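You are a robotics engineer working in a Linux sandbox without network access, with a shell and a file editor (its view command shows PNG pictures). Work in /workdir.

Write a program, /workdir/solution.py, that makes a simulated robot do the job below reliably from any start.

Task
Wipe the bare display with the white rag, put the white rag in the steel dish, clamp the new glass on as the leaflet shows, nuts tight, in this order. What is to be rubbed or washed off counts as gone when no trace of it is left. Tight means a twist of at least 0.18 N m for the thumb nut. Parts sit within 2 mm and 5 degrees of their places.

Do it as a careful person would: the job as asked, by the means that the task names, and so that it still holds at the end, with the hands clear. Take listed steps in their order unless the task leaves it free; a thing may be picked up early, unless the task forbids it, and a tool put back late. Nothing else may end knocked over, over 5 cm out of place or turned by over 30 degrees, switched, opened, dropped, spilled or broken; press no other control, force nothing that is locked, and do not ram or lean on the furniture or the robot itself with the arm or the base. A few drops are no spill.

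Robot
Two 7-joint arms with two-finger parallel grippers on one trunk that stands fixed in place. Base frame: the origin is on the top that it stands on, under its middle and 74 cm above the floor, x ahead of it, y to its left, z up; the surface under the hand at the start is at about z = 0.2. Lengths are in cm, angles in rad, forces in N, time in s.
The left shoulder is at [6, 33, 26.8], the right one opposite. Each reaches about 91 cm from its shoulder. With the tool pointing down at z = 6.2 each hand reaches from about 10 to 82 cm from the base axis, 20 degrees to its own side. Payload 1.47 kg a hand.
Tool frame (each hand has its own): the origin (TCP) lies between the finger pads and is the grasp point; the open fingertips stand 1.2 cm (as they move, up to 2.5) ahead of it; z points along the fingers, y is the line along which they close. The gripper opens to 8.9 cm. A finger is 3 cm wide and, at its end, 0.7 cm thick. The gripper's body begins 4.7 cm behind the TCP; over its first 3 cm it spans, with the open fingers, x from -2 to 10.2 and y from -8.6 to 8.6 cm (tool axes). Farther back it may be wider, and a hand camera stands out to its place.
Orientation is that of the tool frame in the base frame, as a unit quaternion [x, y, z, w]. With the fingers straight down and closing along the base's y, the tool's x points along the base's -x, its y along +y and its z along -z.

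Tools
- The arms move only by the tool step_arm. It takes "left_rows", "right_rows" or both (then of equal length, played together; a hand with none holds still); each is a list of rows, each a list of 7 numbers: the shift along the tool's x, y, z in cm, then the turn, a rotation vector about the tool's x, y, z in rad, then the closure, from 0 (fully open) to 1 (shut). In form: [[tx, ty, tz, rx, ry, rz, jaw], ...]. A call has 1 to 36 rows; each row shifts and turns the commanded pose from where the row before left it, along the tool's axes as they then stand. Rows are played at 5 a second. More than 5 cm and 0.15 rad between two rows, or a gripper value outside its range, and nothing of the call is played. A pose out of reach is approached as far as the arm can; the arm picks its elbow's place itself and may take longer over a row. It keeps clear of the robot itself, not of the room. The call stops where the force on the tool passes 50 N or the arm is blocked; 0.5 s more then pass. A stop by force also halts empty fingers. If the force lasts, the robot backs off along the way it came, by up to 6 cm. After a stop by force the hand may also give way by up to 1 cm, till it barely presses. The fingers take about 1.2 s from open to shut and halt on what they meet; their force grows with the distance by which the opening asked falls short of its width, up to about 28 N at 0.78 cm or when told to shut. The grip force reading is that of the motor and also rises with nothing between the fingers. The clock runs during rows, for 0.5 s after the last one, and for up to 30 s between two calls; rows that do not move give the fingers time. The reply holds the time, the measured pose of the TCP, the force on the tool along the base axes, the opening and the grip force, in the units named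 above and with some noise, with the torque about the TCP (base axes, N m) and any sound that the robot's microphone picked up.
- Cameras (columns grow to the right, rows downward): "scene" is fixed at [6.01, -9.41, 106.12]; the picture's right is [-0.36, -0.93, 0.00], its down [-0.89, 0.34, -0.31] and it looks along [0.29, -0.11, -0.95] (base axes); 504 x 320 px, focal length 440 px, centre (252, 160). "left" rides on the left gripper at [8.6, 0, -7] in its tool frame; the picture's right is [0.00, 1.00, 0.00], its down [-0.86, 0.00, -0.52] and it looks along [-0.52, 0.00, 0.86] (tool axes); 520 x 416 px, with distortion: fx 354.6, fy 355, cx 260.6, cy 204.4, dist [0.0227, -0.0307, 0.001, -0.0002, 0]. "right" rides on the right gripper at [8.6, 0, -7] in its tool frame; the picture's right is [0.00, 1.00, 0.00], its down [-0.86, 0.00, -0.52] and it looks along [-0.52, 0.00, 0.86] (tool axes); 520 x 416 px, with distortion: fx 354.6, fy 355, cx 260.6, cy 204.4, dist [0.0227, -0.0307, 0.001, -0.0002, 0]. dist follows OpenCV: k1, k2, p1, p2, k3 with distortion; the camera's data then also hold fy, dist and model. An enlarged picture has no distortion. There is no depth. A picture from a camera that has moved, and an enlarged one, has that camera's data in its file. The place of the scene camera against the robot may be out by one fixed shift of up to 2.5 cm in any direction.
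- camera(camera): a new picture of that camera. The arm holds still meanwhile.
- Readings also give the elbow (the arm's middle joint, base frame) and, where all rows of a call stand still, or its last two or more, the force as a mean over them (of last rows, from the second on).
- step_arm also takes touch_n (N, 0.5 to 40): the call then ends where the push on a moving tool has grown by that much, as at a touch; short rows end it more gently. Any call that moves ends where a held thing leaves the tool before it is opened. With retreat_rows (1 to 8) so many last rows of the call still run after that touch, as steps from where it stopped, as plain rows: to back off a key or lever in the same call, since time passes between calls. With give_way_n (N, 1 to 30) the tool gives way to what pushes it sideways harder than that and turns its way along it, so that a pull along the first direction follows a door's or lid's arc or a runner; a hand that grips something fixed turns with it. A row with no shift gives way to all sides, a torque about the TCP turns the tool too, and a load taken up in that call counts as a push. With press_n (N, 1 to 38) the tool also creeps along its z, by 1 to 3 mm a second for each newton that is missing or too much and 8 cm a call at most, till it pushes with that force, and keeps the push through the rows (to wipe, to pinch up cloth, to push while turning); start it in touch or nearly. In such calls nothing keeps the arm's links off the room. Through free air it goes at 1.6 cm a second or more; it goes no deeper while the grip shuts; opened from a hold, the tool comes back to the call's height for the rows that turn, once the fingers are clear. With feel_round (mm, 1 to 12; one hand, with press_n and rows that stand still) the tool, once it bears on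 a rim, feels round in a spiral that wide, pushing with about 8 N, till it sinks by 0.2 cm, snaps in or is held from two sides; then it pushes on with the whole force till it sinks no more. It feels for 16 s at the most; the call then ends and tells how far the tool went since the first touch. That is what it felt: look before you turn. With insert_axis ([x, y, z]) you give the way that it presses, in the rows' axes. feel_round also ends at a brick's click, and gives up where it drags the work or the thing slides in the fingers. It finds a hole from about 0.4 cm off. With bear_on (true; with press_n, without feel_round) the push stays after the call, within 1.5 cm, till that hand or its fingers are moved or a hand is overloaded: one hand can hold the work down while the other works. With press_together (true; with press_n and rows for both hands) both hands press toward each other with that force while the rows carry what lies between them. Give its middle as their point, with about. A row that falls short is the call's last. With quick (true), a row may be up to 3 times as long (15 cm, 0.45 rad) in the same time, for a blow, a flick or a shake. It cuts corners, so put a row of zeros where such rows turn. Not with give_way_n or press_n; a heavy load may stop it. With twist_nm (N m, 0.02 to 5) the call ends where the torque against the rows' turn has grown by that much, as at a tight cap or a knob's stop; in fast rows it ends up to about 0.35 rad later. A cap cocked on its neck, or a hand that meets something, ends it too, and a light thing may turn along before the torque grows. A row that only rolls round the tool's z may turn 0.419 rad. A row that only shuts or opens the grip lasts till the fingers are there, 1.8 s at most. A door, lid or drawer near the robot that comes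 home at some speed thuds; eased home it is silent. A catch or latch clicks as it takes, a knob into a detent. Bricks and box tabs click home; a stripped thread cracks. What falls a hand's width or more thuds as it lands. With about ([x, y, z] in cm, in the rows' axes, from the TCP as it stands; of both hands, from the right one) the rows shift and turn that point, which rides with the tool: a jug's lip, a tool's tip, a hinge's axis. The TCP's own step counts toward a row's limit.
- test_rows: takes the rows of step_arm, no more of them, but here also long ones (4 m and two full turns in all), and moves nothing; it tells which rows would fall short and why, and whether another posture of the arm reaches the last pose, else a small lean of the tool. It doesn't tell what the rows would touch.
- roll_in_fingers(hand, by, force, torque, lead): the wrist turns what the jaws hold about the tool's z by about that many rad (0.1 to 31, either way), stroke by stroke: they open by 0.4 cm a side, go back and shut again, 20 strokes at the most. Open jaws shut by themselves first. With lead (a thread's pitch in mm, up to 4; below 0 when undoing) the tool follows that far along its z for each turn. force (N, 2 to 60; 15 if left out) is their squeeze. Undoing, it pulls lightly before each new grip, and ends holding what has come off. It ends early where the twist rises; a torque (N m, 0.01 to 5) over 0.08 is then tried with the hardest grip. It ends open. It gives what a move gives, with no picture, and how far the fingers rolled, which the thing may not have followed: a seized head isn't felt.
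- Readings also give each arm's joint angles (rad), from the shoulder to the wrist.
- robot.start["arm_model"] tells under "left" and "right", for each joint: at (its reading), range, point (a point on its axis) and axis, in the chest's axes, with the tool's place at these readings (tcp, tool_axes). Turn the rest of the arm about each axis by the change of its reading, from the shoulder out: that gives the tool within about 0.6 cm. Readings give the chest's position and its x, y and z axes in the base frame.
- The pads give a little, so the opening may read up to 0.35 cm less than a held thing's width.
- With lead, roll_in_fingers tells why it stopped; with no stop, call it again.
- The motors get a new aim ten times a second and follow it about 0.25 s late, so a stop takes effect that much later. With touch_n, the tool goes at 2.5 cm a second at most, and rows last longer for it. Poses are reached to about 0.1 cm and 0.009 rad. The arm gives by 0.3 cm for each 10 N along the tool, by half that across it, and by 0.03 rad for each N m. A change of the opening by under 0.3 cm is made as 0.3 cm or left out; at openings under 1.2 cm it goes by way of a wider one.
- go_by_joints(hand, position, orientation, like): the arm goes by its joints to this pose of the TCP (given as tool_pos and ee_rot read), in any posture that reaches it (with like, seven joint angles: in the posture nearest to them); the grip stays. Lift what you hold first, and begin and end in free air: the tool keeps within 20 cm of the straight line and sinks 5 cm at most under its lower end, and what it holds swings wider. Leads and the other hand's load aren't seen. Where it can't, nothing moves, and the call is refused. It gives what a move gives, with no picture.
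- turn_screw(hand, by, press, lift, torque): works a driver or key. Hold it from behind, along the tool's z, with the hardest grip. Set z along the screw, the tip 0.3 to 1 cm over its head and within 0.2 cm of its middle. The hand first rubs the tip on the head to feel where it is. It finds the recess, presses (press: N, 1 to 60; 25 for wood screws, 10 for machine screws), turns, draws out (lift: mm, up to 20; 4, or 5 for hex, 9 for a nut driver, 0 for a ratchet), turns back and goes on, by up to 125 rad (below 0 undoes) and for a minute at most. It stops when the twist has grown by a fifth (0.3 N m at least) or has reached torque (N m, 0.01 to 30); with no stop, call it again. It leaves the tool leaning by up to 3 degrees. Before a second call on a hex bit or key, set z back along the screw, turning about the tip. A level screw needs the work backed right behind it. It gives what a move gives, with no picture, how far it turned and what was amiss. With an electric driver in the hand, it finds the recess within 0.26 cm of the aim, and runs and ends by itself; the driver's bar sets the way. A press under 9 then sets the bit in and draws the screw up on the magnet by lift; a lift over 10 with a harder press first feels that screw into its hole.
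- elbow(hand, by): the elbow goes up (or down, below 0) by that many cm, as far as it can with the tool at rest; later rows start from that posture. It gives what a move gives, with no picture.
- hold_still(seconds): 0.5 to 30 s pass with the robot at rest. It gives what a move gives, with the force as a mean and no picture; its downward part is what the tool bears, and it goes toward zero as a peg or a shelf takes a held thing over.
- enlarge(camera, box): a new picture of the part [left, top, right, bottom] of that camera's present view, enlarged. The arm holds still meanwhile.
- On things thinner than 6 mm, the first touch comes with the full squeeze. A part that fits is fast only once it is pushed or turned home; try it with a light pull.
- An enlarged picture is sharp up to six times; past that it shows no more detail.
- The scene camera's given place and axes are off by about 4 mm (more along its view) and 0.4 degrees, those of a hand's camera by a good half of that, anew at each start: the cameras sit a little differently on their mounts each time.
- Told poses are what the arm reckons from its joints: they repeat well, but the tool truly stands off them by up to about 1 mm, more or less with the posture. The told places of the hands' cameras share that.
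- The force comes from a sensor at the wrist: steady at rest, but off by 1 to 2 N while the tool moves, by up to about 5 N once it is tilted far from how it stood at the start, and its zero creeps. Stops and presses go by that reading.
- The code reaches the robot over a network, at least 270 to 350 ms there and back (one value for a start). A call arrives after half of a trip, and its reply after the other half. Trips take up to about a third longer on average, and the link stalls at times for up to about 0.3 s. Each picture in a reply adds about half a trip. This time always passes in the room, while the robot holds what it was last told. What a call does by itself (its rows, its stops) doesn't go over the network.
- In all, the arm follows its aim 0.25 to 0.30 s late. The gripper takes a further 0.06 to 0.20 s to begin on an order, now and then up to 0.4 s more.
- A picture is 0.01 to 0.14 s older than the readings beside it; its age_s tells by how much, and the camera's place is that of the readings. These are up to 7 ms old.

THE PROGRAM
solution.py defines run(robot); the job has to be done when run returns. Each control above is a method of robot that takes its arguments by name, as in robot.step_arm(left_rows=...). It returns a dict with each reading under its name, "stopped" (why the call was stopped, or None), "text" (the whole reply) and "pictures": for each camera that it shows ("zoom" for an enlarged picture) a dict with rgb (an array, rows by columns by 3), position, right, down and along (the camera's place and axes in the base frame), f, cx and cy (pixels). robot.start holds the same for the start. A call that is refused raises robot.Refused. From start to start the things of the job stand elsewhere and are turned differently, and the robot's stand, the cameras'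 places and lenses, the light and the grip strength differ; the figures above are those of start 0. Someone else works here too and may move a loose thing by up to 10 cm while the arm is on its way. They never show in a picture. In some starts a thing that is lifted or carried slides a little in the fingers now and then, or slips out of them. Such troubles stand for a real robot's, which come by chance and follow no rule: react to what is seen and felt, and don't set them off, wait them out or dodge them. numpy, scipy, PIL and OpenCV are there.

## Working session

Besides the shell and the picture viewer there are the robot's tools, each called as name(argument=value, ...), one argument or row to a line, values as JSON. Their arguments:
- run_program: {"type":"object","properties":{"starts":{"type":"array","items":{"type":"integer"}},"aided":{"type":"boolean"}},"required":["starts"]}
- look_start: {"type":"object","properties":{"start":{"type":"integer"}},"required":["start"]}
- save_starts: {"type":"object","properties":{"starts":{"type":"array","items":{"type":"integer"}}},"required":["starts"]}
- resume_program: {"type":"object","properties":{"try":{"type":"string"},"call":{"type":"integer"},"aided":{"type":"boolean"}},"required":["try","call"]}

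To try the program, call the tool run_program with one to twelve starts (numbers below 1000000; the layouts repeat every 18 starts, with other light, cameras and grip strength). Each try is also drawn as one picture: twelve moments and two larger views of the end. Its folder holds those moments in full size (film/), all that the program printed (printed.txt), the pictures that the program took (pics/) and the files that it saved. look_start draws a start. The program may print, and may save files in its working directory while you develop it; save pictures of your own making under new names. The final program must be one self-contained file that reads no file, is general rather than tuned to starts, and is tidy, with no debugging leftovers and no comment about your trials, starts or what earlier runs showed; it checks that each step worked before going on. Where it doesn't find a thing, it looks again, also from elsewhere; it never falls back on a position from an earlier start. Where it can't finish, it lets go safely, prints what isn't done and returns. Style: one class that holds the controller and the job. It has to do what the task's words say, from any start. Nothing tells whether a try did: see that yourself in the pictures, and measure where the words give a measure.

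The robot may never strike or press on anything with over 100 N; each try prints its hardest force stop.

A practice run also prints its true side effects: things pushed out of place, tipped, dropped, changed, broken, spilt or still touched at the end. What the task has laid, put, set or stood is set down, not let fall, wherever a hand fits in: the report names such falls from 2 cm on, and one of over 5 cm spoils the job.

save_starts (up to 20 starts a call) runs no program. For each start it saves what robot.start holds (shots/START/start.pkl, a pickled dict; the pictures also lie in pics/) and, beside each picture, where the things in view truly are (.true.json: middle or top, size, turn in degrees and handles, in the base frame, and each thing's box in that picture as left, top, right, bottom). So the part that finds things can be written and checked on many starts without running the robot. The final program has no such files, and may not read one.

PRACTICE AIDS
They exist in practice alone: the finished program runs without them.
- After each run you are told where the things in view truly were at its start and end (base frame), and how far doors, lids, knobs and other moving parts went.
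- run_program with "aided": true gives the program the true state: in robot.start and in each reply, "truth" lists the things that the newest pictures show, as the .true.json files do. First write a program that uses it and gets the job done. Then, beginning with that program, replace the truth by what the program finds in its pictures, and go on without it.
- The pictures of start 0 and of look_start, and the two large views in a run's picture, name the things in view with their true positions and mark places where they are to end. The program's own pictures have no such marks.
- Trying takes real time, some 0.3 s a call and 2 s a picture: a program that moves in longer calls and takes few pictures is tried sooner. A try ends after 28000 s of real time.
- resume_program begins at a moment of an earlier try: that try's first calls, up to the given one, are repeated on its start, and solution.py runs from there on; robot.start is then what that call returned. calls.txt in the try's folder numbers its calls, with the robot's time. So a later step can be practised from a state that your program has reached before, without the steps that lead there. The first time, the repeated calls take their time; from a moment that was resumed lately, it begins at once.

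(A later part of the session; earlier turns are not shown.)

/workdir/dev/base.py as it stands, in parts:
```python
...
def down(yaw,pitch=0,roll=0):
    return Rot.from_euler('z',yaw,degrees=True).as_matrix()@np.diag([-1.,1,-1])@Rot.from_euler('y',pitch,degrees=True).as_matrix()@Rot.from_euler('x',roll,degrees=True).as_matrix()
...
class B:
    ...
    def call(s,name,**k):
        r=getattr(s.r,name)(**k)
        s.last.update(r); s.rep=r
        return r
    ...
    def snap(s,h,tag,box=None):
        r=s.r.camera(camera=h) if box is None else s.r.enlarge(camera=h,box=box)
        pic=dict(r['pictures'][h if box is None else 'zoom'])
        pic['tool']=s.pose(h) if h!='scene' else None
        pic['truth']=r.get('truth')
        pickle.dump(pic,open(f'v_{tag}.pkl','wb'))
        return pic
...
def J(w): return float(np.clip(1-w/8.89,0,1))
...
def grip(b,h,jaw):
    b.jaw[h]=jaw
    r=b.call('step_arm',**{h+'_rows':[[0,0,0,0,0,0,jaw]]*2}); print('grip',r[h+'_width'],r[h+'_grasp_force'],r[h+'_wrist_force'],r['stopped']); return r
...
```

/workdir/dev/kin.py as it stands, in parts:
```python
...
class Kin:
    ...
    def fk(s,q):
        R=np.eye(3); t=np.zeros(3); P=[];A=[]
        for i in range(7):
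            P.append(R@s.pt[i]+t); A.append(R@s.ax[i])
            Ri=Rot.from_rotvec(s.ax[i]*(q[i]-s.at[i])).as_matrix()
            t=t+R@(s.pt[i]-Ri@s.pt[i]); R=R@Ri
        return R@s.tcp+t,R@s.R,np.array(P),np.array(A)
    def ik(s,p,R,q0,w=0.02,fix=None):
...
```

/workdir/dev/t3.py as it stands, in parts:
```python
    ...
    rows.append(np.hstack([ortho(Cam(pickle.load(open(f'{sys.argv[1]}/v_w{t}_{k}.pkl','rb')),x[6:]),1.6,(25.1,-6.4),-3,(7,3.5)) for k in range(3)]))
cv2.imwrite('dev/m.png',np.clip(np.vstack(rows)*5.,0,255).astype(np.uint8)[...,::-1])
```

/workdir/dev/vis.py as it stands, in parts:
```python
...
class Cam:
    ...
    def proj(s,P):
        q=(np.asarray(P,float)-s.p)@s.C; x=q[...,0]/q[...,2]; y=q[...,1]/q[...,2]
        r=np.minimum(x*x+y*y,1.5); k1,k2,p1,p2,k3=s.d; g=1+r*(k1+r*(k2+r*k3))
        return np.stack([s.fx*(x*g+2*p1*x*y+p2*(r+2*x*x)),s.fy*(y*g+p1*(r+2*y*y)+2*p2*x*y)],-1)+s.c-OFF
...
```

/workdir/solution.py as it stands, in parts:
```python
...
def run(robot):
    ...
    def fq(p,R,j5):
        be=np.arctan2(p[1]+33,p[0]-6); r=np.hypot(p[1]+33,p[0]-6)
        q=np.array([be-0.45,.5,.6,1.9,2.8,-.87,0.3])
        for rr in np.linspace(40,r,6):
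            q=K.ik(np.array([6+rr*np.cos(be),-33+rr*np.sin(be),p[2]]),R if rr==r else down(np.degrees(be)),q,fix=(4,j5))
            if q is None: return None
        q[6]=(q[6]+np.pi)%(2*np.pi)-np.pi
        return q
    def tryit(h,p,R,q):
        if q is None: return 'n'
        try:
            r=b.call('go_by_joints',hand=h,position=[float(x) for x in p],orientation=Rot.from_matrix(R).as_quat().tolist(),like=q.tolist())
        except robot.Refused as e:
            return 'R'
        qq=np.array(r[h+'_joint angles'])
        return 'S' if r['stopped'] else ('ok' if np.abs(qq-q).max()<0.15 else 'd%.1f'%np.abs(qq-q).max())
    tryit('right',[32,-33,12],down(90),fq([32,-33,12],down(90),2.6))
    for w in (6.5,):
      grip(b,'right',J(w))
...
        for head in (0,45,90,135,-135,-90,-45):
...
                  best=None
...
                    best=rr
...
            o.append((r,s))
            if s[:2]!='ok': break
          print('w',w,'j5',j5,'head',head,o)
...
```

```bash
cd /workdir; python3 - <<'E'
s=open('solution.py').read()
i=s.index("    for w in (6.5,):")
s=s[:i]+'''    for w in (6.5,):
      grip(b,'right',J(w))
      for j5 in (2.8,2.97):
        for head in (0,45,90,135,-135,-90,-45):
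          R=down(head+180); o=[]
          for r in (18,16.5,15,13.5):
            p=np.array([6+r,-33,9.5]); s=tryit('right',p,R,fq(p,R,j5))
            if s=='ok' and r==18:
                for z in (9.5,2.7):
                  best=None
                  for rr in np.arange(18,11,-0.5):
                    rows=b.rows('right',[24,-33,z],R)+b.rows('right',[6+rr,-33,z],R,frm=(np.array([24,-33,z]),R),step=1)
                    t=b.r.test_rows(right_rows=rows)['text']
                    if 'every row' not in t: break
                    best=rr
                  o.append(('rows z',z,best))
                  if head in(0,90): print('    ',t[:300])
            o.append((r,s))
            if s[:2]!='ok': break
          print('w',w,'j5',j5,'head',head,o)
          p=np.array([6+20,-33,9.5]); tryit('right',p,R,fq(p,R,j5))
'''
open('solution.py','w').write(s)
E
```

```text
(no output)
```

run_program(
  starts=[4],
  aided=true,
)

```text
start 4: the program ran to its end; ended at 140 s after 185 calls; force stops 0; side effects: none; picture: runs/015_start4/film.png
truly, at the start (base frame, cm): white rag middle [38.9, -31.4, 1.5], its own corners [[40.5, -28.7, 2.2], [41.4, -29.4, 1.6], [41.2, -29.4, 1.0], [39.9, -29.1, 0.5]], 31% lying open; bare display middle [20.9, -7.6, 1.5], turned -4.0 degrees; dish top [41.5, -19.8, 0.6], turned -90.0 degrees; end guide middle [42.7, -59.5, 0.8], turned -178.0 degrees; cover glass middle [21.8, 3.4, 1.4], turned -4.0 degrees; silicone pad middle [40.4, -43.2, 0.6], turned 169.0 degrees; pressure plate middle [20.1, -56.4, 0.6], turned 10.0 degrees; nylon washer middle [26.3, -67.7, 0.5], turned -171.0 degrees; nylon washer middle [45.2, -67.3, 0.5], turned 40.0 degrees; thumb nut middle [19.1, -19.7, 0.7], turned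 140.0 degrees; thumb nut middle [41.8, 7.6, 0.9], turned 42.0 degrees; leaflet middle [62.8, -18.5, 13.5], turned -90.0 degrees; steel dish middle [41.5, -19.8, 1.3], turned -90.0 degrees; glass rest middle [21.4, -1.6, 0.8], turned -94.0 degrees; stock carton middle [65.1, 26.4, 7.5], turned 3.0 degrees; stock carton middle [65.3, 26.7, 4.5], turned 0.0 degrees
truly, at the end (base frame, cm): white rag middle [38.9, -31.4, 1.5], its own corners [[40.5, -28.7, 2.2], [41.4, -29.4, 1.6], [41.2, -29.4, 1.0], [39.9, -29.1, 0.5]], 31% lying open; bare display middle [20.9, -7.6, 1.5], turned -4.0 degrees; dish top [41.5, -19.8, 0.6], turned -90.0 degrees; end guide middle [42.7, -59.5, 0.8], turned -178.0 degrees; cover glass middle [21.8, 3.4, 1.4], turned -4.0 degrees; pressure plate middle [20.1, -56.4, 0.6], turned 10.0 degrees; thumb nut middle [19.1, -19.7, 0.7], turned 140.0 degrees; thumb nut middle [41.8, 7.6, 0.9], turned 42.0 degrees; steel dish middle [41.5, -19.8, 1.3], turned -90.0 degrees; glass rest middle [21.4, -1.6, 0.8], turned -94.0 degrees; stock carton middle [65.1, 26.4, 7.5], turned 3.0 degrees; leaflet middle [62.8, -18.5, 13.5], turned -90.0 degrees; stock carton middle [65.3, 26.7, 4.5], turned 0.0 degrees; stock carton middle [65.5, 27.0, 1.5], turned -2.0 degrees
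 0.627, 2.1, 1.878, -0.415, 0.915] 6.8 None 2.6589972972869873
[-1.8, 0.3, 1.4, 2.1, 2.6, -1.1, 0.4] [-1.784, 0.278, 1.37, 2.098, 2.621, -1.087, 0.38] 8.8 None 2.992738723754883
[-2.062, 0.636, 1.858, 2.159, 2.5, -1.26, 0.086] [-2.058, 0.651, 1.864, 2.162, 2.487, -1.267, 0.101] 10.4 None 1.7592031955718994
grip 6.47 0.1 [-0.2, 0.0, -0.1] None
w 6.5 j5 2.8 head 0 [(18, 'd0.2')]
w 6.5 j5 2.8 head 45 [('rows z', 9.5, np.float64(12.5)), ('rows z', 2.7, np.float64(17.0)), (18, 'ok'), (16.5, 'ok'), (15, 'ok'), (13.5, 'ok')]
     right hand would fall short: row 4 (row 4: the arm would meet the robot's body; short by 0.4 cm and 0.0 rad; no clear posture reaches the last pose from here; it does with the tool turned by [0.0, 0.262, 0.0] rad about the base axes)
     right hand would fall short: row 3 (row 3: the arm would meet the robot's body; short by 0.3 cm and 0.0 rad; another posture of the arm reaches the last pose)
w 6.5 j5 2.8 head 90 [('rows z', 9.5, np.float64(15.5)), ('rows z', 2.7, np.float64(18.0)), (18, 'ok'), (16.5, 'ok'), (15, 'R')]
w 6.5 j5 2.8 head 135 [('rows z', 9.5, np.float64(12.5)), ('rows z', 2.7, np.float64(18.0)), (18, 'ok'), (16.5, 'ok'), (15, 'R')]
w 6.5 j5 2.8 head -135 [('rows z', 9.5, np.float64(12.5)), ('rows z', 2.7, np.float64(17.0)), (18, 'ok'), (16.5, 'ok'), (15, 'ok'), (13.5, 'R')]
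w 6.5 j5 2.8 head -90 [('rows z', 9.5, np.float64(15.0)), ('rows z', 2.7, np.float64(17.0)), (18, 'ok'), (16.5, 'ok'), (15, 'R')]
w 6.5 j5 2.8 head -45 [('rows z', 9.5, np.float64(12.5)), ('rows z', 2.7, np.float64(17.0)), (18, 'ok'), (16.5, 'd0.2')]
w 6.5 j5 2.97 head 0 [(18, 'd0.2')]
w 6.5 j5 2.97 head 45 [('rows z', 9.5, np.float64(12.0)), ('rows z', 2.7, np.float64(16.0)), (18, 'ok'), (16.5, 'd0.2')]
     right hand would fall short: row 5 (row 5: the arm would meet the robot's body; short by 0.8 cm and 0.0 rad; no clear posture reaches the last pose from here; it does with the tool turned by [0.0, 0.262, 0.0] rad about the base axes)
     right hand would fall short: row 4 (row 4: the arm would meet the robot's body; short by 0.7 cm and 0.0 rad; another posture of the arm reaches the last pose)
w 6.5 j5 2.97 head 90 [('rows z', 9.5, np.float64(15.0)), ('rows z', 2.7, np.float64(17.0)), (18, 'ok'), (16.5, 'd0.3')]
w 6.5 j5 2.97 head 135 [('rows z', 9.5, np.float64(12.5)), ('rows z', 2.7, np.float64(18.0)), (18, 'ok'), (16.5, 'd0.2')]
w 6.5 j5 2.97 head -135 [(18, 'd0.2')]
w 6.5 j5 2.97 head -90 [(18, 'd0.2')]
w 6.5 j5 2.97 head -45 [(18, 'd0.2')]
```

```bash
cd /workdir; cat > solution.py <<'E'
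import sys; sys.path.insert(0,'/workdir/dev')
from base import *
from kin import Kin
def run(robot):
    b=B(robot)
    K=Kin(robot.start['arm_model']['right'])
    W=[[-1.0,-0.35,0.3,2.1,0.6,0.5,1.6],[-1.3,-0.1,0.7,2.1,1.9,-0.4,0.9],[-1.8,0.3,1.4,2.1,2.6,-1.1,0.4],[-2.062,0.636,1.858,2.159,2.5,-1.26,0.086]]
    def tryit(h,p,R,q):
        if q is None: return 'n'
        try:
            r=b.call('go_by_joints',hand=h,position=[float(x) for x in p],orientation=Rot.from_matrix(R).as_quat().tolist(),like=q.tolist())
        except robot.Refused as e:
            return 'R'
        qq=np.array(r[h+'_joint angles'])
        return 'S' if r['stopped'] else ('ok' if np.abs(qq-q).max()<0.15 else 'd%.1f/%.2f'%(np.abs(qq-q).max(),qq[4]))
    for q in W:
        q=np.array(q)*[-1,1,-1,1,-1,1,-1]+[-1.9,0,0,0,0,0,0]; p,R,_,_=K.fk(q); print(p,tryit('right',p,R,q))
    def fq(p,R,j5):
        be=np.arctan2(p[1]+33,p[0]-6); r=np.hypot(p[1]+33,p[0]-6)
        q=np.array([be+0.45,.5,-.6,1.9,-2.8,-.87,-0.3])
        for rr in np.linspace(40,r,6):
            q=K.ik(np.array([6+rr*np.cos(be),-33+rr*np.sin(be),p[2]]),R if rr==r else down(np.degrees(be)+180),q,fix=(4,j5))
            if q is None: return None
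        q[6]=(q[6]+np.pi)%(2*np.pi)-np.pi
        return q
    grip(b,'right',J(6.2))
    for j5 in (-2.2,-2.5,-2.8):
        for head in (0,90,-90):
          R=down(head+90); o=[]
          for z in (9.5,2.8):
            for r in (19,17,15.5,14,12.5):
              p=np.array([6,-33-r,z]); s=tryit('right',p,R,fq(p,R,j5))
              o.append((z,r,s))
              if s=='R': break
            p=np.array([6,-33-20,9.5]); tryit('right',p,R,fq(p,R,j5))
          print('j5',j5,'head',head,o)
E
```

```text
(no output)
```

run_program(
  starts=[7],
  aided=true,
)

```text
start 7: the program ran to its end; ended at 162 s after 101 calls; force stops 7, the hardest at 77 N; side effects: none; picture: runs/016_start7/film.png
truly, at the start (base frame, cm): white rag middle [38.9, -21.4, 1.5], its own corners [[40.6, -18.7, 2.2], [41.4, -19.4, 1.6], [41.2, -19.4, 1.0], [39.9, -19.1, 0.5]], 31% lying open; bare display middle [29.6, 9.2, 1.5], turned 23.0 degrees; dish top [41.5, -9.8, 0.6], turned -90.0 degrees; end guide middle [23.1, -55.1, 0.8], turned -136.0 degrees; cover glass middle [25.2, 19.3, 1.4], turned 23.0 degrees; silicone pad middle [38.8, -32.7, 0.6], turned -115.0 degrees; pressure plate middle [19.7, -34.1, 0.6], turned -88.0 degrees; nylon washer middle [44.5, -44.9, 0.5], turned 93.0 degrees; nylon washer middle [31.8, -49.5, 0.5], turned -41.0 degrees; thumb nut middle [33.5, 0.3, 0.9], turned 75.0 degrees; thumb nut middle [42.0, 7.1, 0.9], turned 33.0 degrees; leaflet middle [65.3, -14.0, 13.5], turned -94.0 degrees; steel dish middle [41.5, -9.8, 1.3], turned -90.0 degrees; glass rest middle [27.2, 14.7, 0.8], turned -67.0 degrees
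truly, at the end (base frame, cm): white rag middle [38.9, -21.4, 1.5], its own corners [[40.6, -18.7, 2.2], [41.4, -19.4, 1.6], [41.2, -19.4, 1.0], [39.9, -19.1, 0.5]], 31% lying open; bare display middle [29.6, 9.2, 1.5], turned 23.0 degrees; dish top [41.5, -9.8, 0.6], turned -90.0 degrees; end guide middle [23.1, -55.1, 0.8], turned -136.0 degrees; cover glass middle [25.2, 19.3, 1.4], turned 23.0 degrees; silicone pad middle [38.8, -32.7, 0.6], turned -115.0 degrees; pressure plate middle [19.7, -34.1, 0.6], turned -88.0 degrees; nylon washer middle [44.5, -44.9, 0.5], turned 93.0 degrees; thumb nut middle [33.5, 0.3, 0.9], turned 75.0 degrees; thumb nut middle [42.0, 7.1, 0.9], turned 33.0 degrees; leaflet middle [65.3, -14.0, 13.5], turned -94.0 degrees; steel dish middle [41.5, -9.8, 1.3], turned -90.0 degrees; glass rest middle [27.2, 14.7, 0.8], turned -67.0 degrees
[ 21.902 -85.294  47.754] S
[ 34.808 -79.577  35.93 ] S
[ 19.822 -63.384  19.146] S
[ 16.225 -61.84   21.987] S
grip 6.36 2.7 [-4.7, 5.6, 1.7] None
j5 -2.2 head 0 [(9.5, 19, 'S'), (9.5, 17, 'S'), (9.5, 15.5, 'S'), (9.5, 14, 'ok'), (9.5, 12.5, 'ok'), (2.8, 19, 'ok'), (2.8, 17, 'ok'), (2.8, 15.5, 'ok'), (2.8, 14, 'ok'), (2.8, 12.5, 'ok')]
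j5 -2.2 head 90 [(9.5, 19, 'ok'), (9.5, 17, 'ok'), (9.5, 15.5, 'ok'), (9.5, 14, 'R'), (2.8, 19, 'ok'), (2.8, 17, 'ok'), (2.8, 15.5, 'ok'), (2.8, 14, 'R')]
j5 -2.2 head -90 [(9.5, 19, 'ok'), (9.5, 17, 'ok'), (9.5, 15.5, 'd0.2/-2.29'), (9.5, 14, 'R'), (2.8, 19, 'ok'), (2.8, 17, 'ok'), (2.8, 15.5, 'ok'), (2.8, 14, 'R')]
j5 -2.5 head 0 [(9.5, 19, 'ok'), (9.5, 17, 'ok'), (9.5, 15.5, 'ok'), (9.5, 14, 'ok'), (9.5, 12.5, 'ok'), (2.8, 19, 'ok'), (2.8, 17, 'ok'), (2.8, 15.5, 'ok'), (2.8, 14, 'ok'), (2.8, 12.5, 'ok')]
j5 -2.5 head 90 [(9.5, 19, 'ok'), (9.5, 17, 'ok'), (9.5, 15.5, 'ok'), (9.5, 14, 'R'), (2.8, 19, 'ok'), (2.8, 17, 'ok'), (2.8, 15.5, 'ok'), (2.8, 14, 'R')]
j5 -2.5 head -90 [(9.5, 19, 'ok'), (9.5, 17, 'ok'), (9.5, 15.5, 'ok'), (9.5, 14, 'R'), (2.8, 19, 'ok'), (2.8, 17, 'ok'), (2.8, 15.5, 'ok'), (2.8, 14, 'R')]
j5 -2.8 head 0 [(9.5, 19, 'ok'), (9.5, 17, 'ok'), (9.5, 15.5, 'ok'), (9.5, 14, 'd0.2/-2.71'), (9.5, 12.5, 'ok'), (2.8, 19, 'ok'), (2.8, 17, 'ok'), (2.8, 15.5, 'ok'), (2.8, 14, 'ok'), (2.8, 12.5, 'd0.2/-2.71')]
j5 -2.8 head 90 [(9.5, 19, 'ok'), (9.5, 17, 'ok'), (9.5, 15.5, 'ok'), (9.5, 14, 'R'), (2.8, 19, 'ok'), (2.8, 17, 'ok'), (2.8, 15.5, 'ok'), (2.8, 14, 'R')]
j5 -2.8 head -90 [(9.5, 19, 'ok'), (9.5, 17, 'ok'), (9.5, 15.5, 'ok'), (9.5, 14, 'R'), (2.8, 19, 'ok'), (2.8, 17, 'ok'), (2.8, 15.5, 'ok'), (2.8, 14, 'R')]
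```

View /workdir/runs/016_start7/film.png

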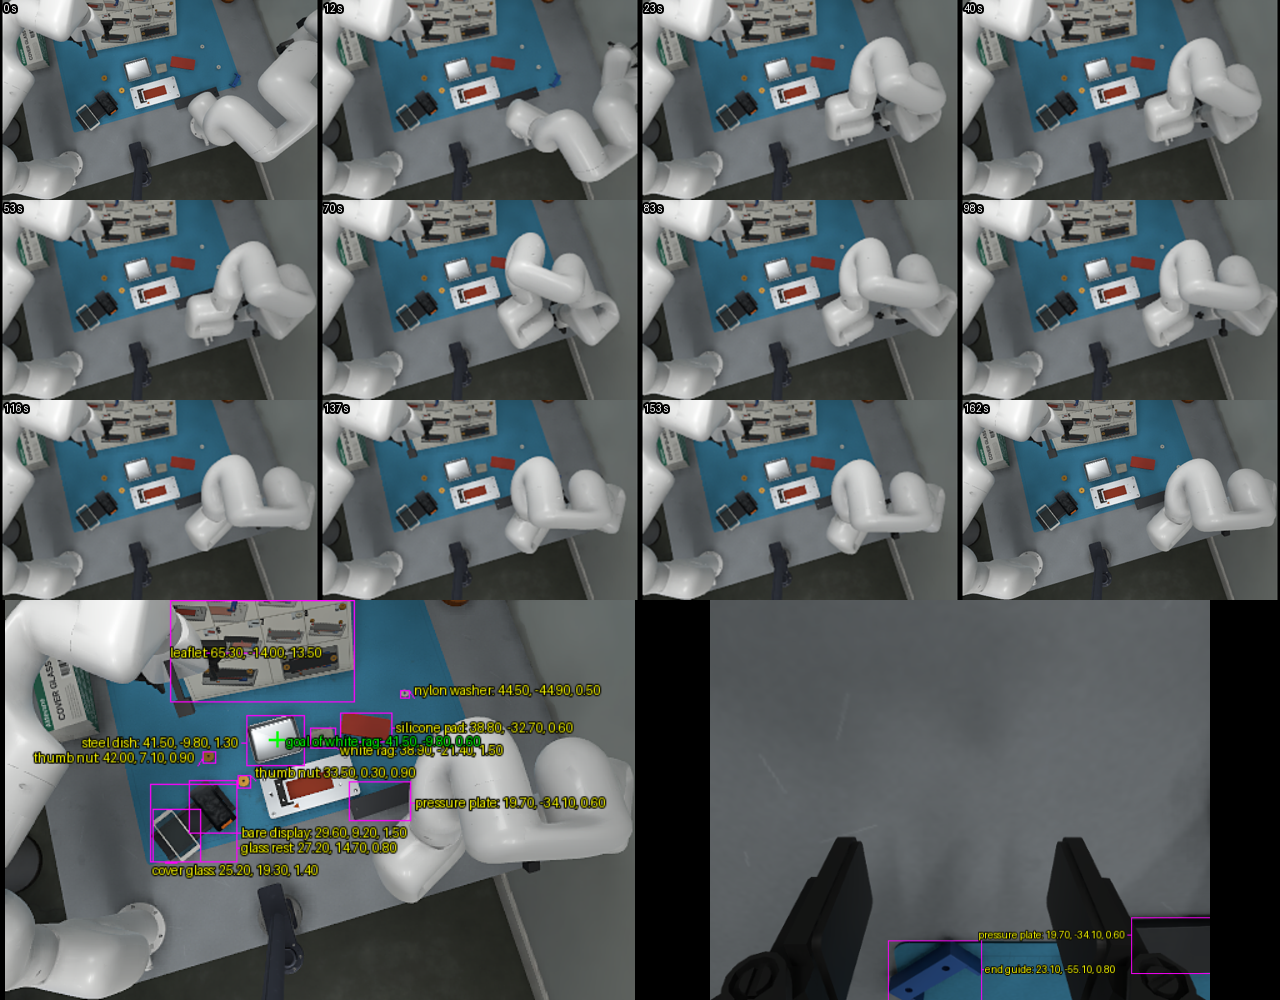

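```bash
cd /workdir; python3 - <<'E'
import sys; sys.path.insert(0,'dev')
from vis import *
outs=[]
for s in (0,7,6,13,15,9,25,16):
    st=pickle.load(open(f'shots/{s}/start.pkl','rb')); print(s,st['right_tool_pos'])
    cam=Cam(st['pictures']['scene'])
    X,Y=np.meshgrid(np.arange(90,-20,-0.3),np.arange(60,-110,-0.3),indexing='ij')
    uv=cam.proj(np.stack([X,Y,0*X],-1)).astype(np.float32)
    o=cv2.remap(cam.rgb,uv[...,0],uv[...,1],cv2.INTER_LINEAR)[...,::-1].copy()
    for y in range(-100,60,20): cv2.line(o,(int((60-y)/.3),0),(int((60-y)/.3),400),(0,255,255),1); cv2.putText(o,str(y),(int((60-y)/.3),10),0,.35,(0,255,255))
    for x in range(0,90,20): cv2.line(o,(0,int((90-x)/.3)),(600,int((90-x)/.3)),(0,255,255),1); cv2.putText(o,str(x),(0,int((90-x)/.3)),0,.35,(0,255,255))
    cv2.putText(o,'start %d'%s,(20,360),0,.5,(255,255,255)); outs.append(o)
outs.append(outs[0]*0)
cv2.imwrite('dev/m.png',np.vstack([np.hstack(outs[i:i+3]) for i in (0,3,6)]))
E
```

```text
0 [35.65, -53.26, 32.26]
7 [25.2, -68.13, 29.64]
6 [6.81, -73.03, 36.16]
13 [6.79, -73.03, 28.02]
15 [18.65, -70.97, 29.45]
9 [18.65, -71.07, 36.45]
25 [36.61, -28.3, 35.59]
16 [9.93, -62.13, 34.16]
```

View /workdir/dev/m.png

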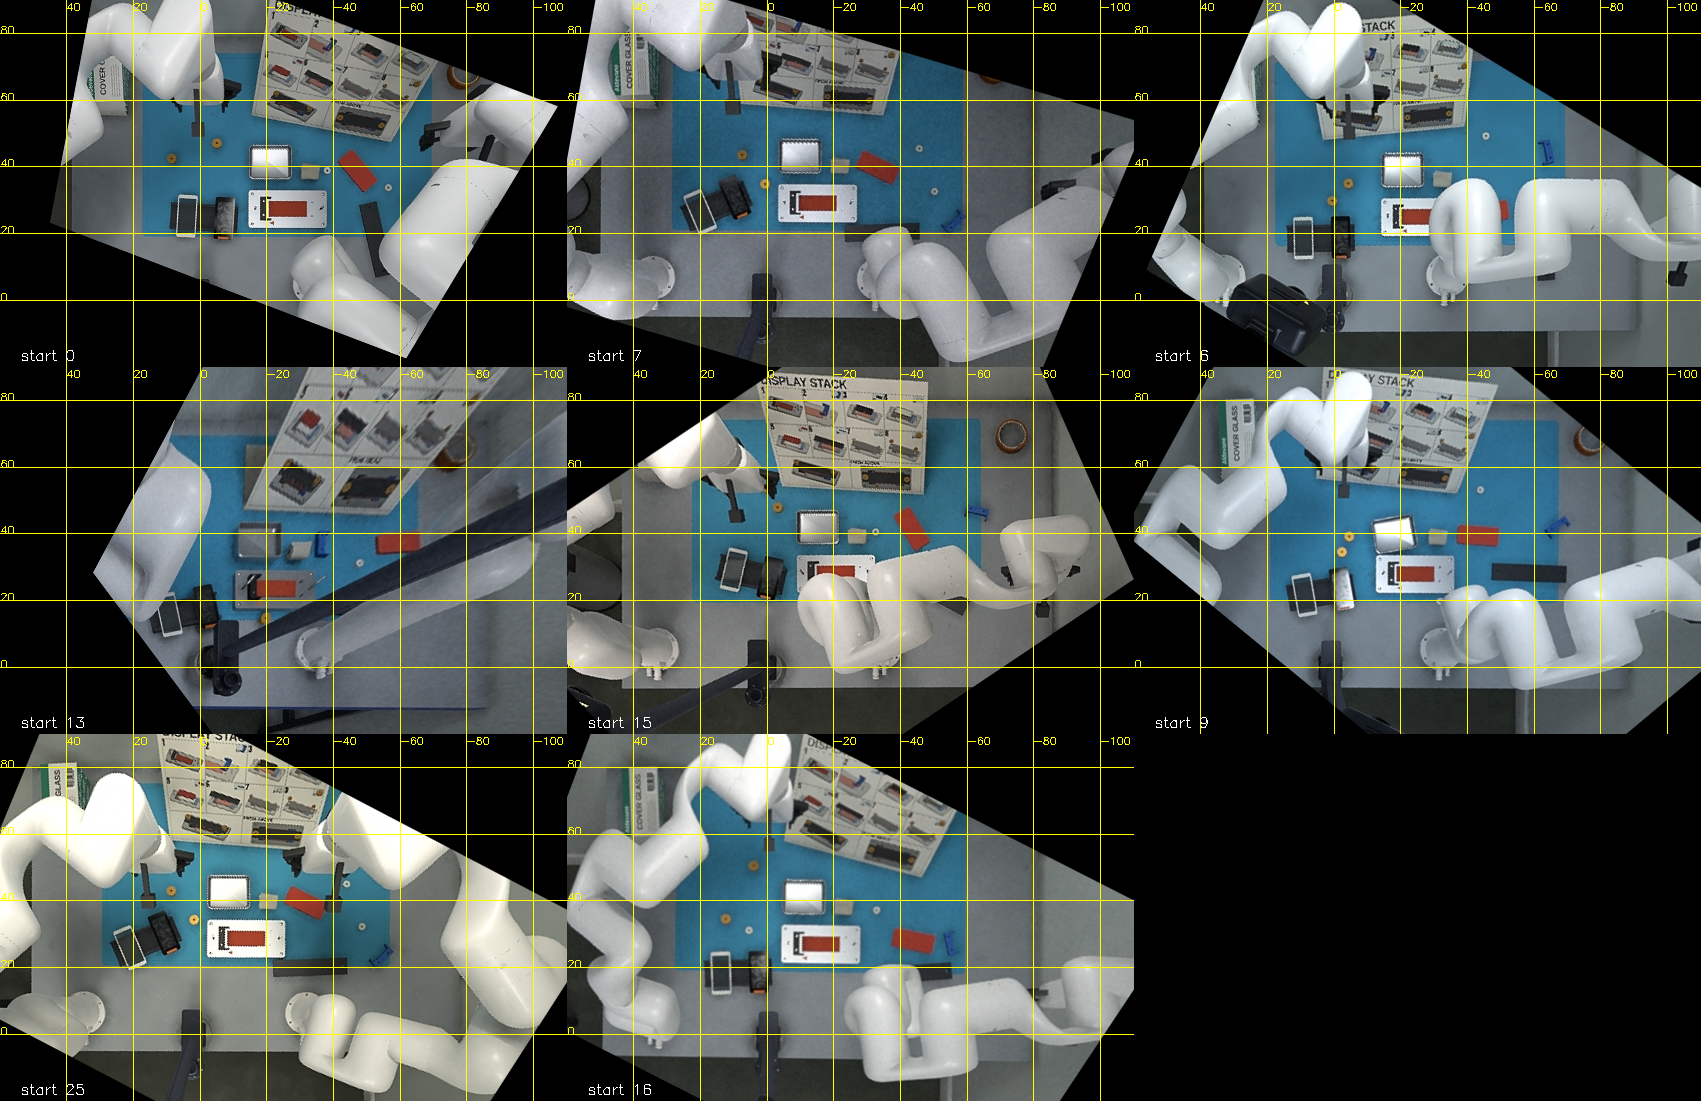

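```bash
mkdir -p /workdir/src; cd /workdir; cat > src/a_head.py <<'E'
"""Wipe a phone display, put the rag away and clamp a new cover glass onto the display.

Lengths are in cm and angles in rad. Poses are 4 x 4 matrices in the base frame. A part's own
frame lies in the middle of its underside, x along its length. The jig's frame lies in the
middle of its red bed, x toward the fixed black guide.
"""
from types import SimpleNamespace as Record

import cv2
import numpy as np
from scipy.ndimage import map_coordinates
from scipy.optimize import least_squares
from scipy.spatial.transform import Rotation

HANDS = ("left", "right")

# The robot. An arm is "upright" (wrist nearer to the shoulder than the tool, long reach) or
# "folded" (wrist beyond the tool), which lets it work close to its own column.
ARMS = (("right", "folded"), ("left", "upright"), ("right", "upright"))
FULL_OPENING = 8.89
COLUMN_RADIUS = 7.5
HOVER = 9.8             # height of the TCP at which fingers and load pass over the studs
WALL_FROM_JIG = 62.0    # free room to the right of the jig
PARKING = {"left": (28.0, 30.0, 24.0), "right": (24.0, -56.0, 18.0)}
E
cat > src/b_geom.py <<'E'


def wrap(angle):
    return (angle + np.pi) % (2 * np.pi) - np.pi


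def frame(position=(0, 0, 0), turn=(0, 0, 0)):
    """The pose with this position and rotation vector."""
    pose = np.eye(4)
    pose[:3, :3] = cv2.Rodrigues(np.array(turn, float))[0]
    pose[:3, 3] = position
    return pose


def level(x, y, z, heading=0.0):
    """The pose of something that lies flat."""
    return frame((x, y, z), (0, 0, heading))


def pointing_down(x, y, z, heading, lean=0.0):
    """A tool pose with the fingers down and the hand's camera on the side of heading."""
    return level(x, y, z, heading) @ frame(turn=(np.pi, 0, 0)) @ frame(turn=(0, lean, 0))


def lifted(pose, by):
    return frame((0, 0, by)) @ pose


def at_height(pose, z):
    return lifted(pose, z - pose[2, 3])


def heading_of(pose):
    return float(np.arctan2(pose[1, 0], pose[0, 0]))


def tilt_of(pose):
    return float(np.arccos(min(1.0, abs(pose[2, 2]))))


def turn_of(pose):
    return Rotation.from_matrix(pose[:3, :3]).as_rotvec()


def inverse(pose):
    return np.linalg.inv(pose)


def apply(pose, points):
    return np.asarray(points, float) @ pose[:3, :3].T + pose[:3, 3]


def apart(a, b):
    """The level distance between two poses."""
    return float(np.hypot(*(a[:2, 3] - b[:2, 3])))


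def fingertip(opening):
    """How far the fingertips stand ahead of the TCP; they swing on links of 5.5 cm."""
    return np.sqrt(5.5 ** 2 - (3.5465 - (FULL_OPENING - opening) / 2) ** 2) - 3.004
E
cat > src/c_motion.py <<'E'


class Job:
    """The controller of both arms and the job that it carries out."""

    def __init__(self, robot):
        self.robot = robot
        self.state = dict(robot.start)
        self.chest = np.eye(4)
        self.chest[:3, :3] = np.transpose(self.state["chest axes"])
        self.chest[:3, 3] = self.state["chest position"]
        self.links = {hand: self.read_links(self.state["arm_model"][hand]) for hand in HANDS}
        self.postures = {}
        self.opening = dict.fromkeys(HANDS, FULL_OPENING)
        self.load = dict.fromkeys(HANDS)
        self.mount = {hand: np.eye(4) for hand in HANDS}
        self.jig = {}
        self.leaflet = None
        self.things = []

    # ------------------------------------------------------------------ readings

    def call(self, control, **arguments):
        reply = getattr(self.robot, control)(**arguments)
        self.state.update(reply)
        return reply

    def tool(self, hand):
        turn = Rotation.from_quat(self.state[hand + "_ee_rot"]).as_rotvec()
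        return frame(self.state[hand + "_tool_pos"], turn)

    def joints(self, hand):
        return np.array(self.state[hand + "_joint angles"], float)

    def width(self, hand):
        return self.state[hand + "_width"]

    def style(self, hand):
        return "folded" if abs(self.joints(hand)[4]) > np.pi / 2 else "upright"

    # ------------------------------------------------------------------ kinematics

    def read_links(self, model):
        axes = np.array(model["axis"]) @ self.chest[:3, :3].T
        home = frame(model["tcp"], Rotation.from_matrix(np.transpose(model["tool_axes"])).as_rotvec())
        return Record(zero=np.array(model["at"]), limits=np.array(model["range"]), home=self.chest @ home,
                      points=apply(self.chest, model["point"]),
                      axes=axes / np.linalg.norm(axes, axis=1, keepdims=True))

    def chain(self, hand, joints):
        """The tool's pose at these joint angles, and a point on and the direction of each axis."""
        links = self.links[hand]
        turn, shift, points, axes = np.eye(3), np.zeros(3), [], []
        for point, axis, angle in zip(links.points, links.axes, joints - links.zero):
            points.append(turn @ point + shift)
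            axes.append(turn @ axis)
            turn = turn @ cv2.Rodrigues(axis * angle)[0]
            shift = points[-1] - turn @ point
        moved = np.eye(4)
        moved[:3, :3], moved[:3, 3] = turn, shift
        return moved @ links.home, np.array(points), np.array(axes)

    def polar(self, hand, pose):
        """Distance and bearing of a pose from the arm's column."""
        x, y = pose[:2, 3] - self.links[hand].points[0, :2]
        return np.hypot(x, y), np.arctan2(y, x)

    def from_polar(self, hand, radius, bearing, z):
        x, y = self.links[hand].points[0, :2] + radius * np.array([np.cos(bearing), np.sin(bearing)])
        return pointing_down(x, y, z, bearing)

    def solve(self, hand, pose, joints, twist):
        """Joint angles for the pose, from a guess, with the forearm's twist held; None if out of reach."""
        joints = np.array(joints, float)
        for _ in range(25):
            tool, points, axes = self.chain(hand, joints)
            turn = cv2.Rodrigues(pose[:3, :3] @ tool[:3, :3].T)[0].ravel()
            error = np.r_[(pose[:3, 3] - tool[:3, 3]) / 20, turn, twist - joints[4]]
            if np.abs(error).max() < 1e-3:
                return joints
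            jacobian = np.r_[np.cross(axes, tool[:3, 3] - points).T / 20, axes.T, np.eye(7)[4:5]]
            step = np.linalg.solve(jacobian.T @ jacobian + 1e-4 * np.eye(7), jacobian.T @ error)
            joints += step * min(1.0, 0.5 / np.abs(step).max())
        return None

    def posture(self, hand, style, pose):
        """The joint angles with which the arm takes a pose in that style; None if it cannot."""
        key = (hand, style, *np.round(pose[:3, 3] * 2), *np.round(pose[:3, 2], 2))
        if key not in self.postures:
            self.postures[key] = self.arm_posture(hand, style, pose)
        if self.postures[key] is None:
            return None
        joints = self.postures[key].copy()
        roll = self.chain(hand, joints)[0][:3, :3].T @ pose[:3, 0]
        axis = self.links[hand].axes[6] @ self.links[hand].home[:3, 2]
        joints[6] = wrap(joints[6] + np.sign(axis) * np.arctan2(roll[1], roll[0]))
        return joints if abs(joints[6]) < self.links[hand].limits[6, 1] - 0.15 else None

    def arm_posture(self, hand, style, pose):
        radius, bearing = self.polar(hand, pose)
        if style == "folded":
            seed, twists = [bearing + 0.7, 0.6, -1.0, 1.9, -2.5, -0.95, 0.0], (-2.5, -2.25, -2.75)
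        else:
            seed, twists = [bearing, 0.0, 0.0, 2.2, 0.0, 0.9, 0.0], (np.interp(radius, (24, 34), (-0.6, 0)),)
        low, high = self.links[hand].limits[:6].T
        for twist in twists:
            joints = seed
            for share in (0.0, 0.5):
                on_the_way = self.from_polar(hand, 40 + share * (radius - 40), bearing, pose[2, 3])
                joints = None if joints is None else self.solve(hand, on_the_way, joints, twist)
            if joints is not None:
                roll = self.chain(hand, joints)[0][:3, :3].T @ pose[:3, 0]
                unrolled = pose @ frame(turn=(0, 0, -np.arctan2(roll[1], roll[0])))
                joints = self.solve(hand, unrolled, joints, twist)
            if joints is not None and np.all((joints[:6] > low + 0.05) & (joints[:6] < high - 0.05)):
                if joints[3] > 0.62:
                    return joints
        return None

    def clearance(self, hand, joints, opening, load=None):
        """The least distance of arm, hand and load from columns, mast, wall and leaflet."""
        tool, points, _ = self.chain(hand, joints)
        side = opening / 2
        balls = [(0, 0, -9, 4.5), (9.5, 0, -8.5, 3.5), (4.5, 0, -11, 3.0)]
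        for sign in (-1, 1):
            balls += [(0, sign * (side + 2.2), -5, 2.0), (0, sign * (side + 0.6), fingertip(opening) - 1, 1.2)]
        if load is not None:
            half = load.kind.size[0] / 2
            reach = np.arange(0, half, 3.0)
            balls += [(*apply(load.in_hand, (x, 0, 0)), 2.0) for x in np.r_[reach - half + 1, half - 1 - reach]]
        balls = np.array(balls, float)
        centres, radii = apply(tool, balls[:, :3]), balls[:, 3]
        gaps = [np.hypot(*(centres[:, :2] - self.links[other].points[0, :2]).T) - radii - COLUMN_RADIUS
                for other in HANDS]
        centres = np.r_[centres, points[[3, 5, 6]], [(points[3] + points[5]) / 2]]
        radii = np.r_[radii, 7.0, 5.5, 4.5, 6.0]
        x, y, z = centres.T
        gaps.append(np.hypot(x + 2, y) - radii - 4)
        gaps.append(np.maximum(np.hypot(np.maximum(x - 7, 0), y) - 3, z - 9) - radii)
        wall = self.jig["right"][1, 3] - WALL_FROM_JIG if self.jig else -76.0
        gaps.append(y - wall - radii)
        if self.leaflet is not None:
            along, deep, high = apply(inverse(self.leaflet), centres).T
            outside = np.array([np.abs(along) - LEAFLET.width / 2, high - LEAFLET.height,
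                                high * np.cos(LEAFLET.slope) - deep * np.sin(LEAFLET.slope)])
            gaps.append(np.hypot(np.maximum(outside[0], 0), np.maximum(outside[1:].max(0), 0))
                        + np.minimum(outside.max(0), 0) - radii - 0.7)
        return float(np.concatenate(gaps).min())

    def room_at(self, arm, pose, opening, load=None):
        """The clearance with which the arm takes a pose and the hovering pose above it."""
        room = np.inf
        for z in {pose[2, 3], max(pose[2, 3], HOVER)}:
            joints = self.posture(*arm, at_height(pose, z))
            if joints is None:
                return -np.inf
            room = min(room, self.clearance(arm[0], joints, opening, load))
        return room

    # ------------------------------------------------------------------ moving

    def path_is_clear(self, hand, start, end):
        """Whether the straight way in joint space stays clear and does not sag."""
        opening, load = self.width(hand), self.load[hand]
        floor = min(HOVER, *(self.chain(hand, joints)[0][2, 3] for joints in (start, end))) - 0.6
        needed = min(0.5, *(self.clearance(hand, joints, opening, load) for joints in (start, end))) - 0.3
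        for share in np.linspace(0, 1, 4 + int(np.abs(end - start).max() / 0.12))[1:-1]:
            joints = start + share * (end - start)
            tool = self.chain(hand, joints)[0]
            dip = 0 if load is None else abs(tool[2, 0]) * load.kind.size[0] / 2
            if tool[2, 3] - dip < floor or self.clearance(hand, joints, opening, load) < needed:
                return False
        return True

    def route(self, hand, style, start, end):
        """Postures that lead from start to end: straight, or by way of a roomier place."""
        if self.path_is_clear(hand, start, end):
            return [end]
        first, last = (self.chain(hand, joints)[0] for joints in (start, end))
        (r0, b0), (r1, b1) = self.polar(hand, first), self.polar(hand, last)
        top = max(first[2, 3], last[2, 3])
        for rise in (1.5, 5.0, 10.0):
            for radius in ((r0 + r1) / 2, 32.0, 26.0, 38.0):
                for stops in ([((b0 + b1) / 2, 0.5)], [(b0, 0), (b1, 1)], [(b0, 0), (b0, 1), (b1, 1)],
                              [(b0, 0), (b1, 0), (b1, 1)]):
                    way = [self.posture(hand, style, self.from_polar(hand, radius, bearing, top + rise))
                           for bearing, _ in stops]
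                    if any(joints is None for joints in way):
                        continue
                    for joints, (_, share) in zip(way, stops):
                        joints[6] = start[6] + share * (end[6] - start[6])
                    way = [start, *way, end]
                    roomy = all(self.clearance(hand, joints, self.width(hand), self.load[hand]) > 0.5
                                for joints in way[1:-1])
                    if roomy and all(self.path_is_clear(hand, a, b) for a, b in zip(way, way[1:])):
                        return way[1:]
        return None

    def hop(self, hand, joints, pose=None):
        """Go to a posture by the joints, in pieces if it is far. False if the robot refuses."""
        start = self.joints(hand)
        pieces = int(np.abs(joints - start)[[0, 1, 3, 4, 5]].max() / 1.3) + 1
        for piece in range(1, pieces + 1):
            like = start + (joints - start) * piece / pieces
            aim = pose if piece == pieces and pose is not None else self.chain(hand, like)[0]
            try:
                reply = self.call("go_by_joints", hand=hand, position=aim[:3, 3].tolist(), like=like.tolist(),
                                  orientation=Rotation.from_matrix(aim[:3, :3]).as_quat().tolist())
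            except self.robot.Refused:
                return False
            if reply["stopped"]:
                return False
        return True

    def change_style(self, hand, style):
        """Fold or unfold the wrist, high up in the open."""
        station = self.from_polar(hand, 30.0, -0.3, 20.0)
        if not self.travel((hand, self.style(hand)), station):
            return False
        start, end = self.joints(hand), self.posture(hand, style, station)
        return all(self.hop(hand, start + share * (end - start)) for share in (0.3, 0.7, 1.0))

    def travel(self, arm, pose):
        """Bring the tool to a pose in free air, over the top of everything. False if there is no way."""
        hand, style = arm
        end = self.posture(hand, style, pose)
        if end is None:
            return False
        self.rise(hand)
        if style != self.style(hand) and not self.change_style(hand, style):
            return False
        way = self.route(hand, style, self.joints(hand), end)
        if way is None:
            return False
        return all(self.hop(hand, joints) for joints in way[:-1]) and self.hop(hand, end, pose)

    def rise(self, hand):
        if self.tool(hand)[2, 3] < HOVER - 0.5:
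            self.slide(hand, at_height(self.tool(hand), HOVER))

    def park(self, hand):
        """Take the arm out of the other one's way."""
        place = pointing_down(*PARKING[hand], 0.0)
        if apart(self.tool(hand), place) > 3 and not self.travel((hand, self.style(hand)), place):
            self.rise(hand)

    def rows(self, hand, start, end, step):
        """Rows for step_arm that lead straight from one pose to another."""
        shift, turn = end[:3, 3] - start[:3, 3], turn_of(inverse(start) @ end)
        count = int(max(1, np.ceil(np.linalg.norm(shift) / step), np.ceil(np.linalg.norm(turn) / 0.12)))
        jaw = float(np.clip(1 - self.opening[hand] / FULL_OPENING, 0, 1))
        axes = [(start @ frame(turn=turn * row / count))[:3, :3] for row in range(count)]
        return [[*map(float, shift @ turned / count), *map(float, turn / count), jaw] for turned in axes]

    def play(self, hand, rows, **options):
        """Play rows; returns why they were stopped, if they were."""
        for first in range(0, len(rows), 36):
            stopped = self.call("step_arm", **{hand + "_rows": rows[first:first + 36]}, **options)["stopped"]
            if stopped:
                return stopped
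        return None

    def slide(self, hand, pose, step=2.0, **options):
        return self.play(hand, self.rows(hand, self.tool(hand), pose, step), **options)

    def grip(self, hand, opening):
        """Move the fingers and return the opening at which they end."""
        self.opening[hand] = opening
        self.slide(hand, self.tool(hand))
        return self.width(hand)
E
cat > src/d_tmp.py <<'E'
LEAFLET = Record(width=42.0, height=26.7, slope=np.radians(63))
E
cat > dev/build.sh <<'E'
cd /workdir; cat src/a_*.py src/b_*.py src/c_*.py src/d_*.py src/e_*.py src/f_*.py src/g_*.py 2>/dev/null > dev/job.py
E
sh dev/build.sh
cat > dev/tk.py <<'E'
import sys,pickle,time; sys.path.insert(0,'/workdir/dev')
from job import *
np.set_printoptions(precision=2,suppress=True,linewidth=200)
class R: start=pickle.load(open('/workdir/shots/0/start.pkl','rb'))
j=Job(R)
print(j.chain('right',j.joints('right'))[0][:3,3],j.tool('right')[:3,3])
t=time.time()
for arm in ARMS:
  for z in (2.6,9.8,20,36):
    ok=[r for r in range(10,76) if j.posture(*arm,j.from_polar(arm[0],r,0,z)) is not None]
    print(arm,z,ok[:1],ok[-1:],len(ok))
print(time.time()-t)
for b in range(-90,100,20): print(b,[r for r in range(12,30) if j.room_at(ARMS[0],j.from_polar('right',r,np.radians(b),2.6),6)>0][:1])
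st=j.from_polar('right',30,-0.3,20); a=j.posture('right','upright',st); b=j.posture('right','folded',st); print(a,b)
for s in np.linspace(0,1,11): T=j.chain('right',a+s*(b-a))[0]; print(T[:3,3],T[:3,2],(a+s*(b-a))[5])
for h,y in (('left',8),('left',-14),('right',-16),('right',-36),('right',-56)):
    T=pointing_down(31,y,38,np.pi,0.38); print(h,y,j.posture(h,'upright',T),apply(T,[8.6,0,-7]))
E
python3 dev/tk.py
```

```text
[ 35.63 -53.29  32.27] [ 35.65 -53.26  32.26]
('right', 'folded') 2.6 [10] [56] 47
('right', 'folded') 9.8 [10] [56] 47
('right', 'folded') 20 [10] [54] 45
('right', 'folded') 36 [21] [40] 20
('left', 'upright') 2.6 [22] [72] 51
('left', 'upright') 9.8 [20] [71] 52
('left', 'upright') 20 [13] [69] 57
('left', 'upright') 36 [20] [62] 43
('right', 'upright') 2.6 [22] [72] 51
('right', 'upright') 9.8 [20] [71] 52
('right', 'upright') 20 [13] [69] 57
('right', 'upright') 36 [20] [62] 43
3.1492815017700195
-90 [12]
-70 [12]
-50 [12]
-30 [12]
-10 [12]
10 [12]
30 [12]
50 [12]
70 [13]
90 []
[ 0.11 -0.61 -0.38  2.63 -0.24  1.1   0.21] [ 1.11  0.62 -1.84  2.22 -2.5  -1.19  2.39]
[ 34.65 -41.87  20.  ] [-0. -0. -1.] 1.0977747619548577
[ 40.05 -46.72  19.28] [ 0.12 -0.15 -0.98] 0.8686808356647728
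[ 45.13 -50.16  18.99] [ 0.25 -0.27 -0.93] 0.639586909374688
[ 49.6  -51.77  18.92] [ 0.39 -0.34 -0.86] 0.410492983084603
[ 53.   -51.48  18.73] [ 0.51 -0.34 -0.79] 0.1813990567945183
[ 54.8  -49.61  18.13] [ 0.6  -0.27 -0.75] -0.04769486949556656
[ 54.51 -46.91  17.07] [ 0.63 -0.16 -0.76] -0.27678879578565163
[ 51.94 -44.3   15.94] [ 0.58 -0.05 -0.81] -0.5058827220757365
[ 47.31 -42.56  15.48] [ 0.45  0.03 -0.89] -0.7349766483658211
[ 41.26 -41.91  16.61] [ 0.24  0.05 -0.97] -0.964070574655906
[ 34.65 -41.86  20.  ] [-0.  0. -1.] -1.1931645009459908
left 8 [ 1.85 -0.36 -1.    1.77 -0.    1.81 -2.22] [25.61  8.   47.69]
left -14 [ 0.49  0.53  0.74  1.02 -0.    1.87 -1.96] [ 25.61 -14.    47.69]
right -16 [ 1.87 -0.71 -0.94  1.88 -0.23  1.91 -2.08] [ 25.61 -16.    47.69]
right -36 [ 1.84 -1.31 -0.76  1.87 -0.53  2.4  -1.95] [ 25.61 -36.    47.69]
right -56 [-1.71 -0.37  0.91  1.81 -0.    1.82  2.26] [ 25.61 -56.    47.69]
```

```bash
cd /workdir; cat > dev/tk.py <<'E'
import sys,pickle,time; sys.path.insert(0,'/workdir/dev')
from job import *
np.set_printoptions(precision=2,suppress=True,linewidth=200)
class R: start=pickle.load(open('/workdir/shots/0/start.pkl','rb'))
j=Job(R)
for r,z in ((30,32),(26,32),(32,34)):
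  st=j.from_polar('right',r,-0.3,z)@frame(turn=(0,0,1.0)); a=j.posture('right','upright',st); b=j.posture('right','folded',st); print(a,b)
  for s in np.linspace(0,1,9): T,P,_=j.chain('right',a+s*(b-a)); print(T[:3,3],T[:3,2],(a+s*(b-a))[5].round(2),P[3],P[5])
for arm,y in ((ARMS[1],23),(ARMS[1],-5),(ARMS[0],-27),(ARMS[0],-51)):
  for h in (np.pi/2,-np.pi/2):
    T=pointing_down(34,y,32,h); print(arm,y,j.posture(*arm,T),apply(T,[8.6,0,-7]))
for x,y in ((28,-25),(23,-25),(28,-15),(23,-15)):
  for dy in (-9.6,0,9.6):
    print(x,y+dy,[None if (q:=j.posture(*ARMS[0],pointing_down(x,y+dy,5,h))) is None else (round(q[6],2),round(j.clearance('right',q,6),1)) for h in (np.pi/2,-np.pi/2)])
E
python3 dev/tk.py | sed 's/np.float64//g'
```

```text
[ 0.25 -0.68 -0.39  2.32 -0.24  1.47  1.26] NoneTraceback (most recent call last):
  File "/workdir/dev/tk.py", line 8, in <module>
    for s in np.linspace(0,1,9): T,P,_=j.chain('right',a+s*(b-a)); print(T[:3,3],T[:3,2],(a+s*(b-a))[5].round(2),P[3],P[5])
                                                            ~^~
TypeError: unsupported operand type(s) for -: 'NoneType' and 'float'
```

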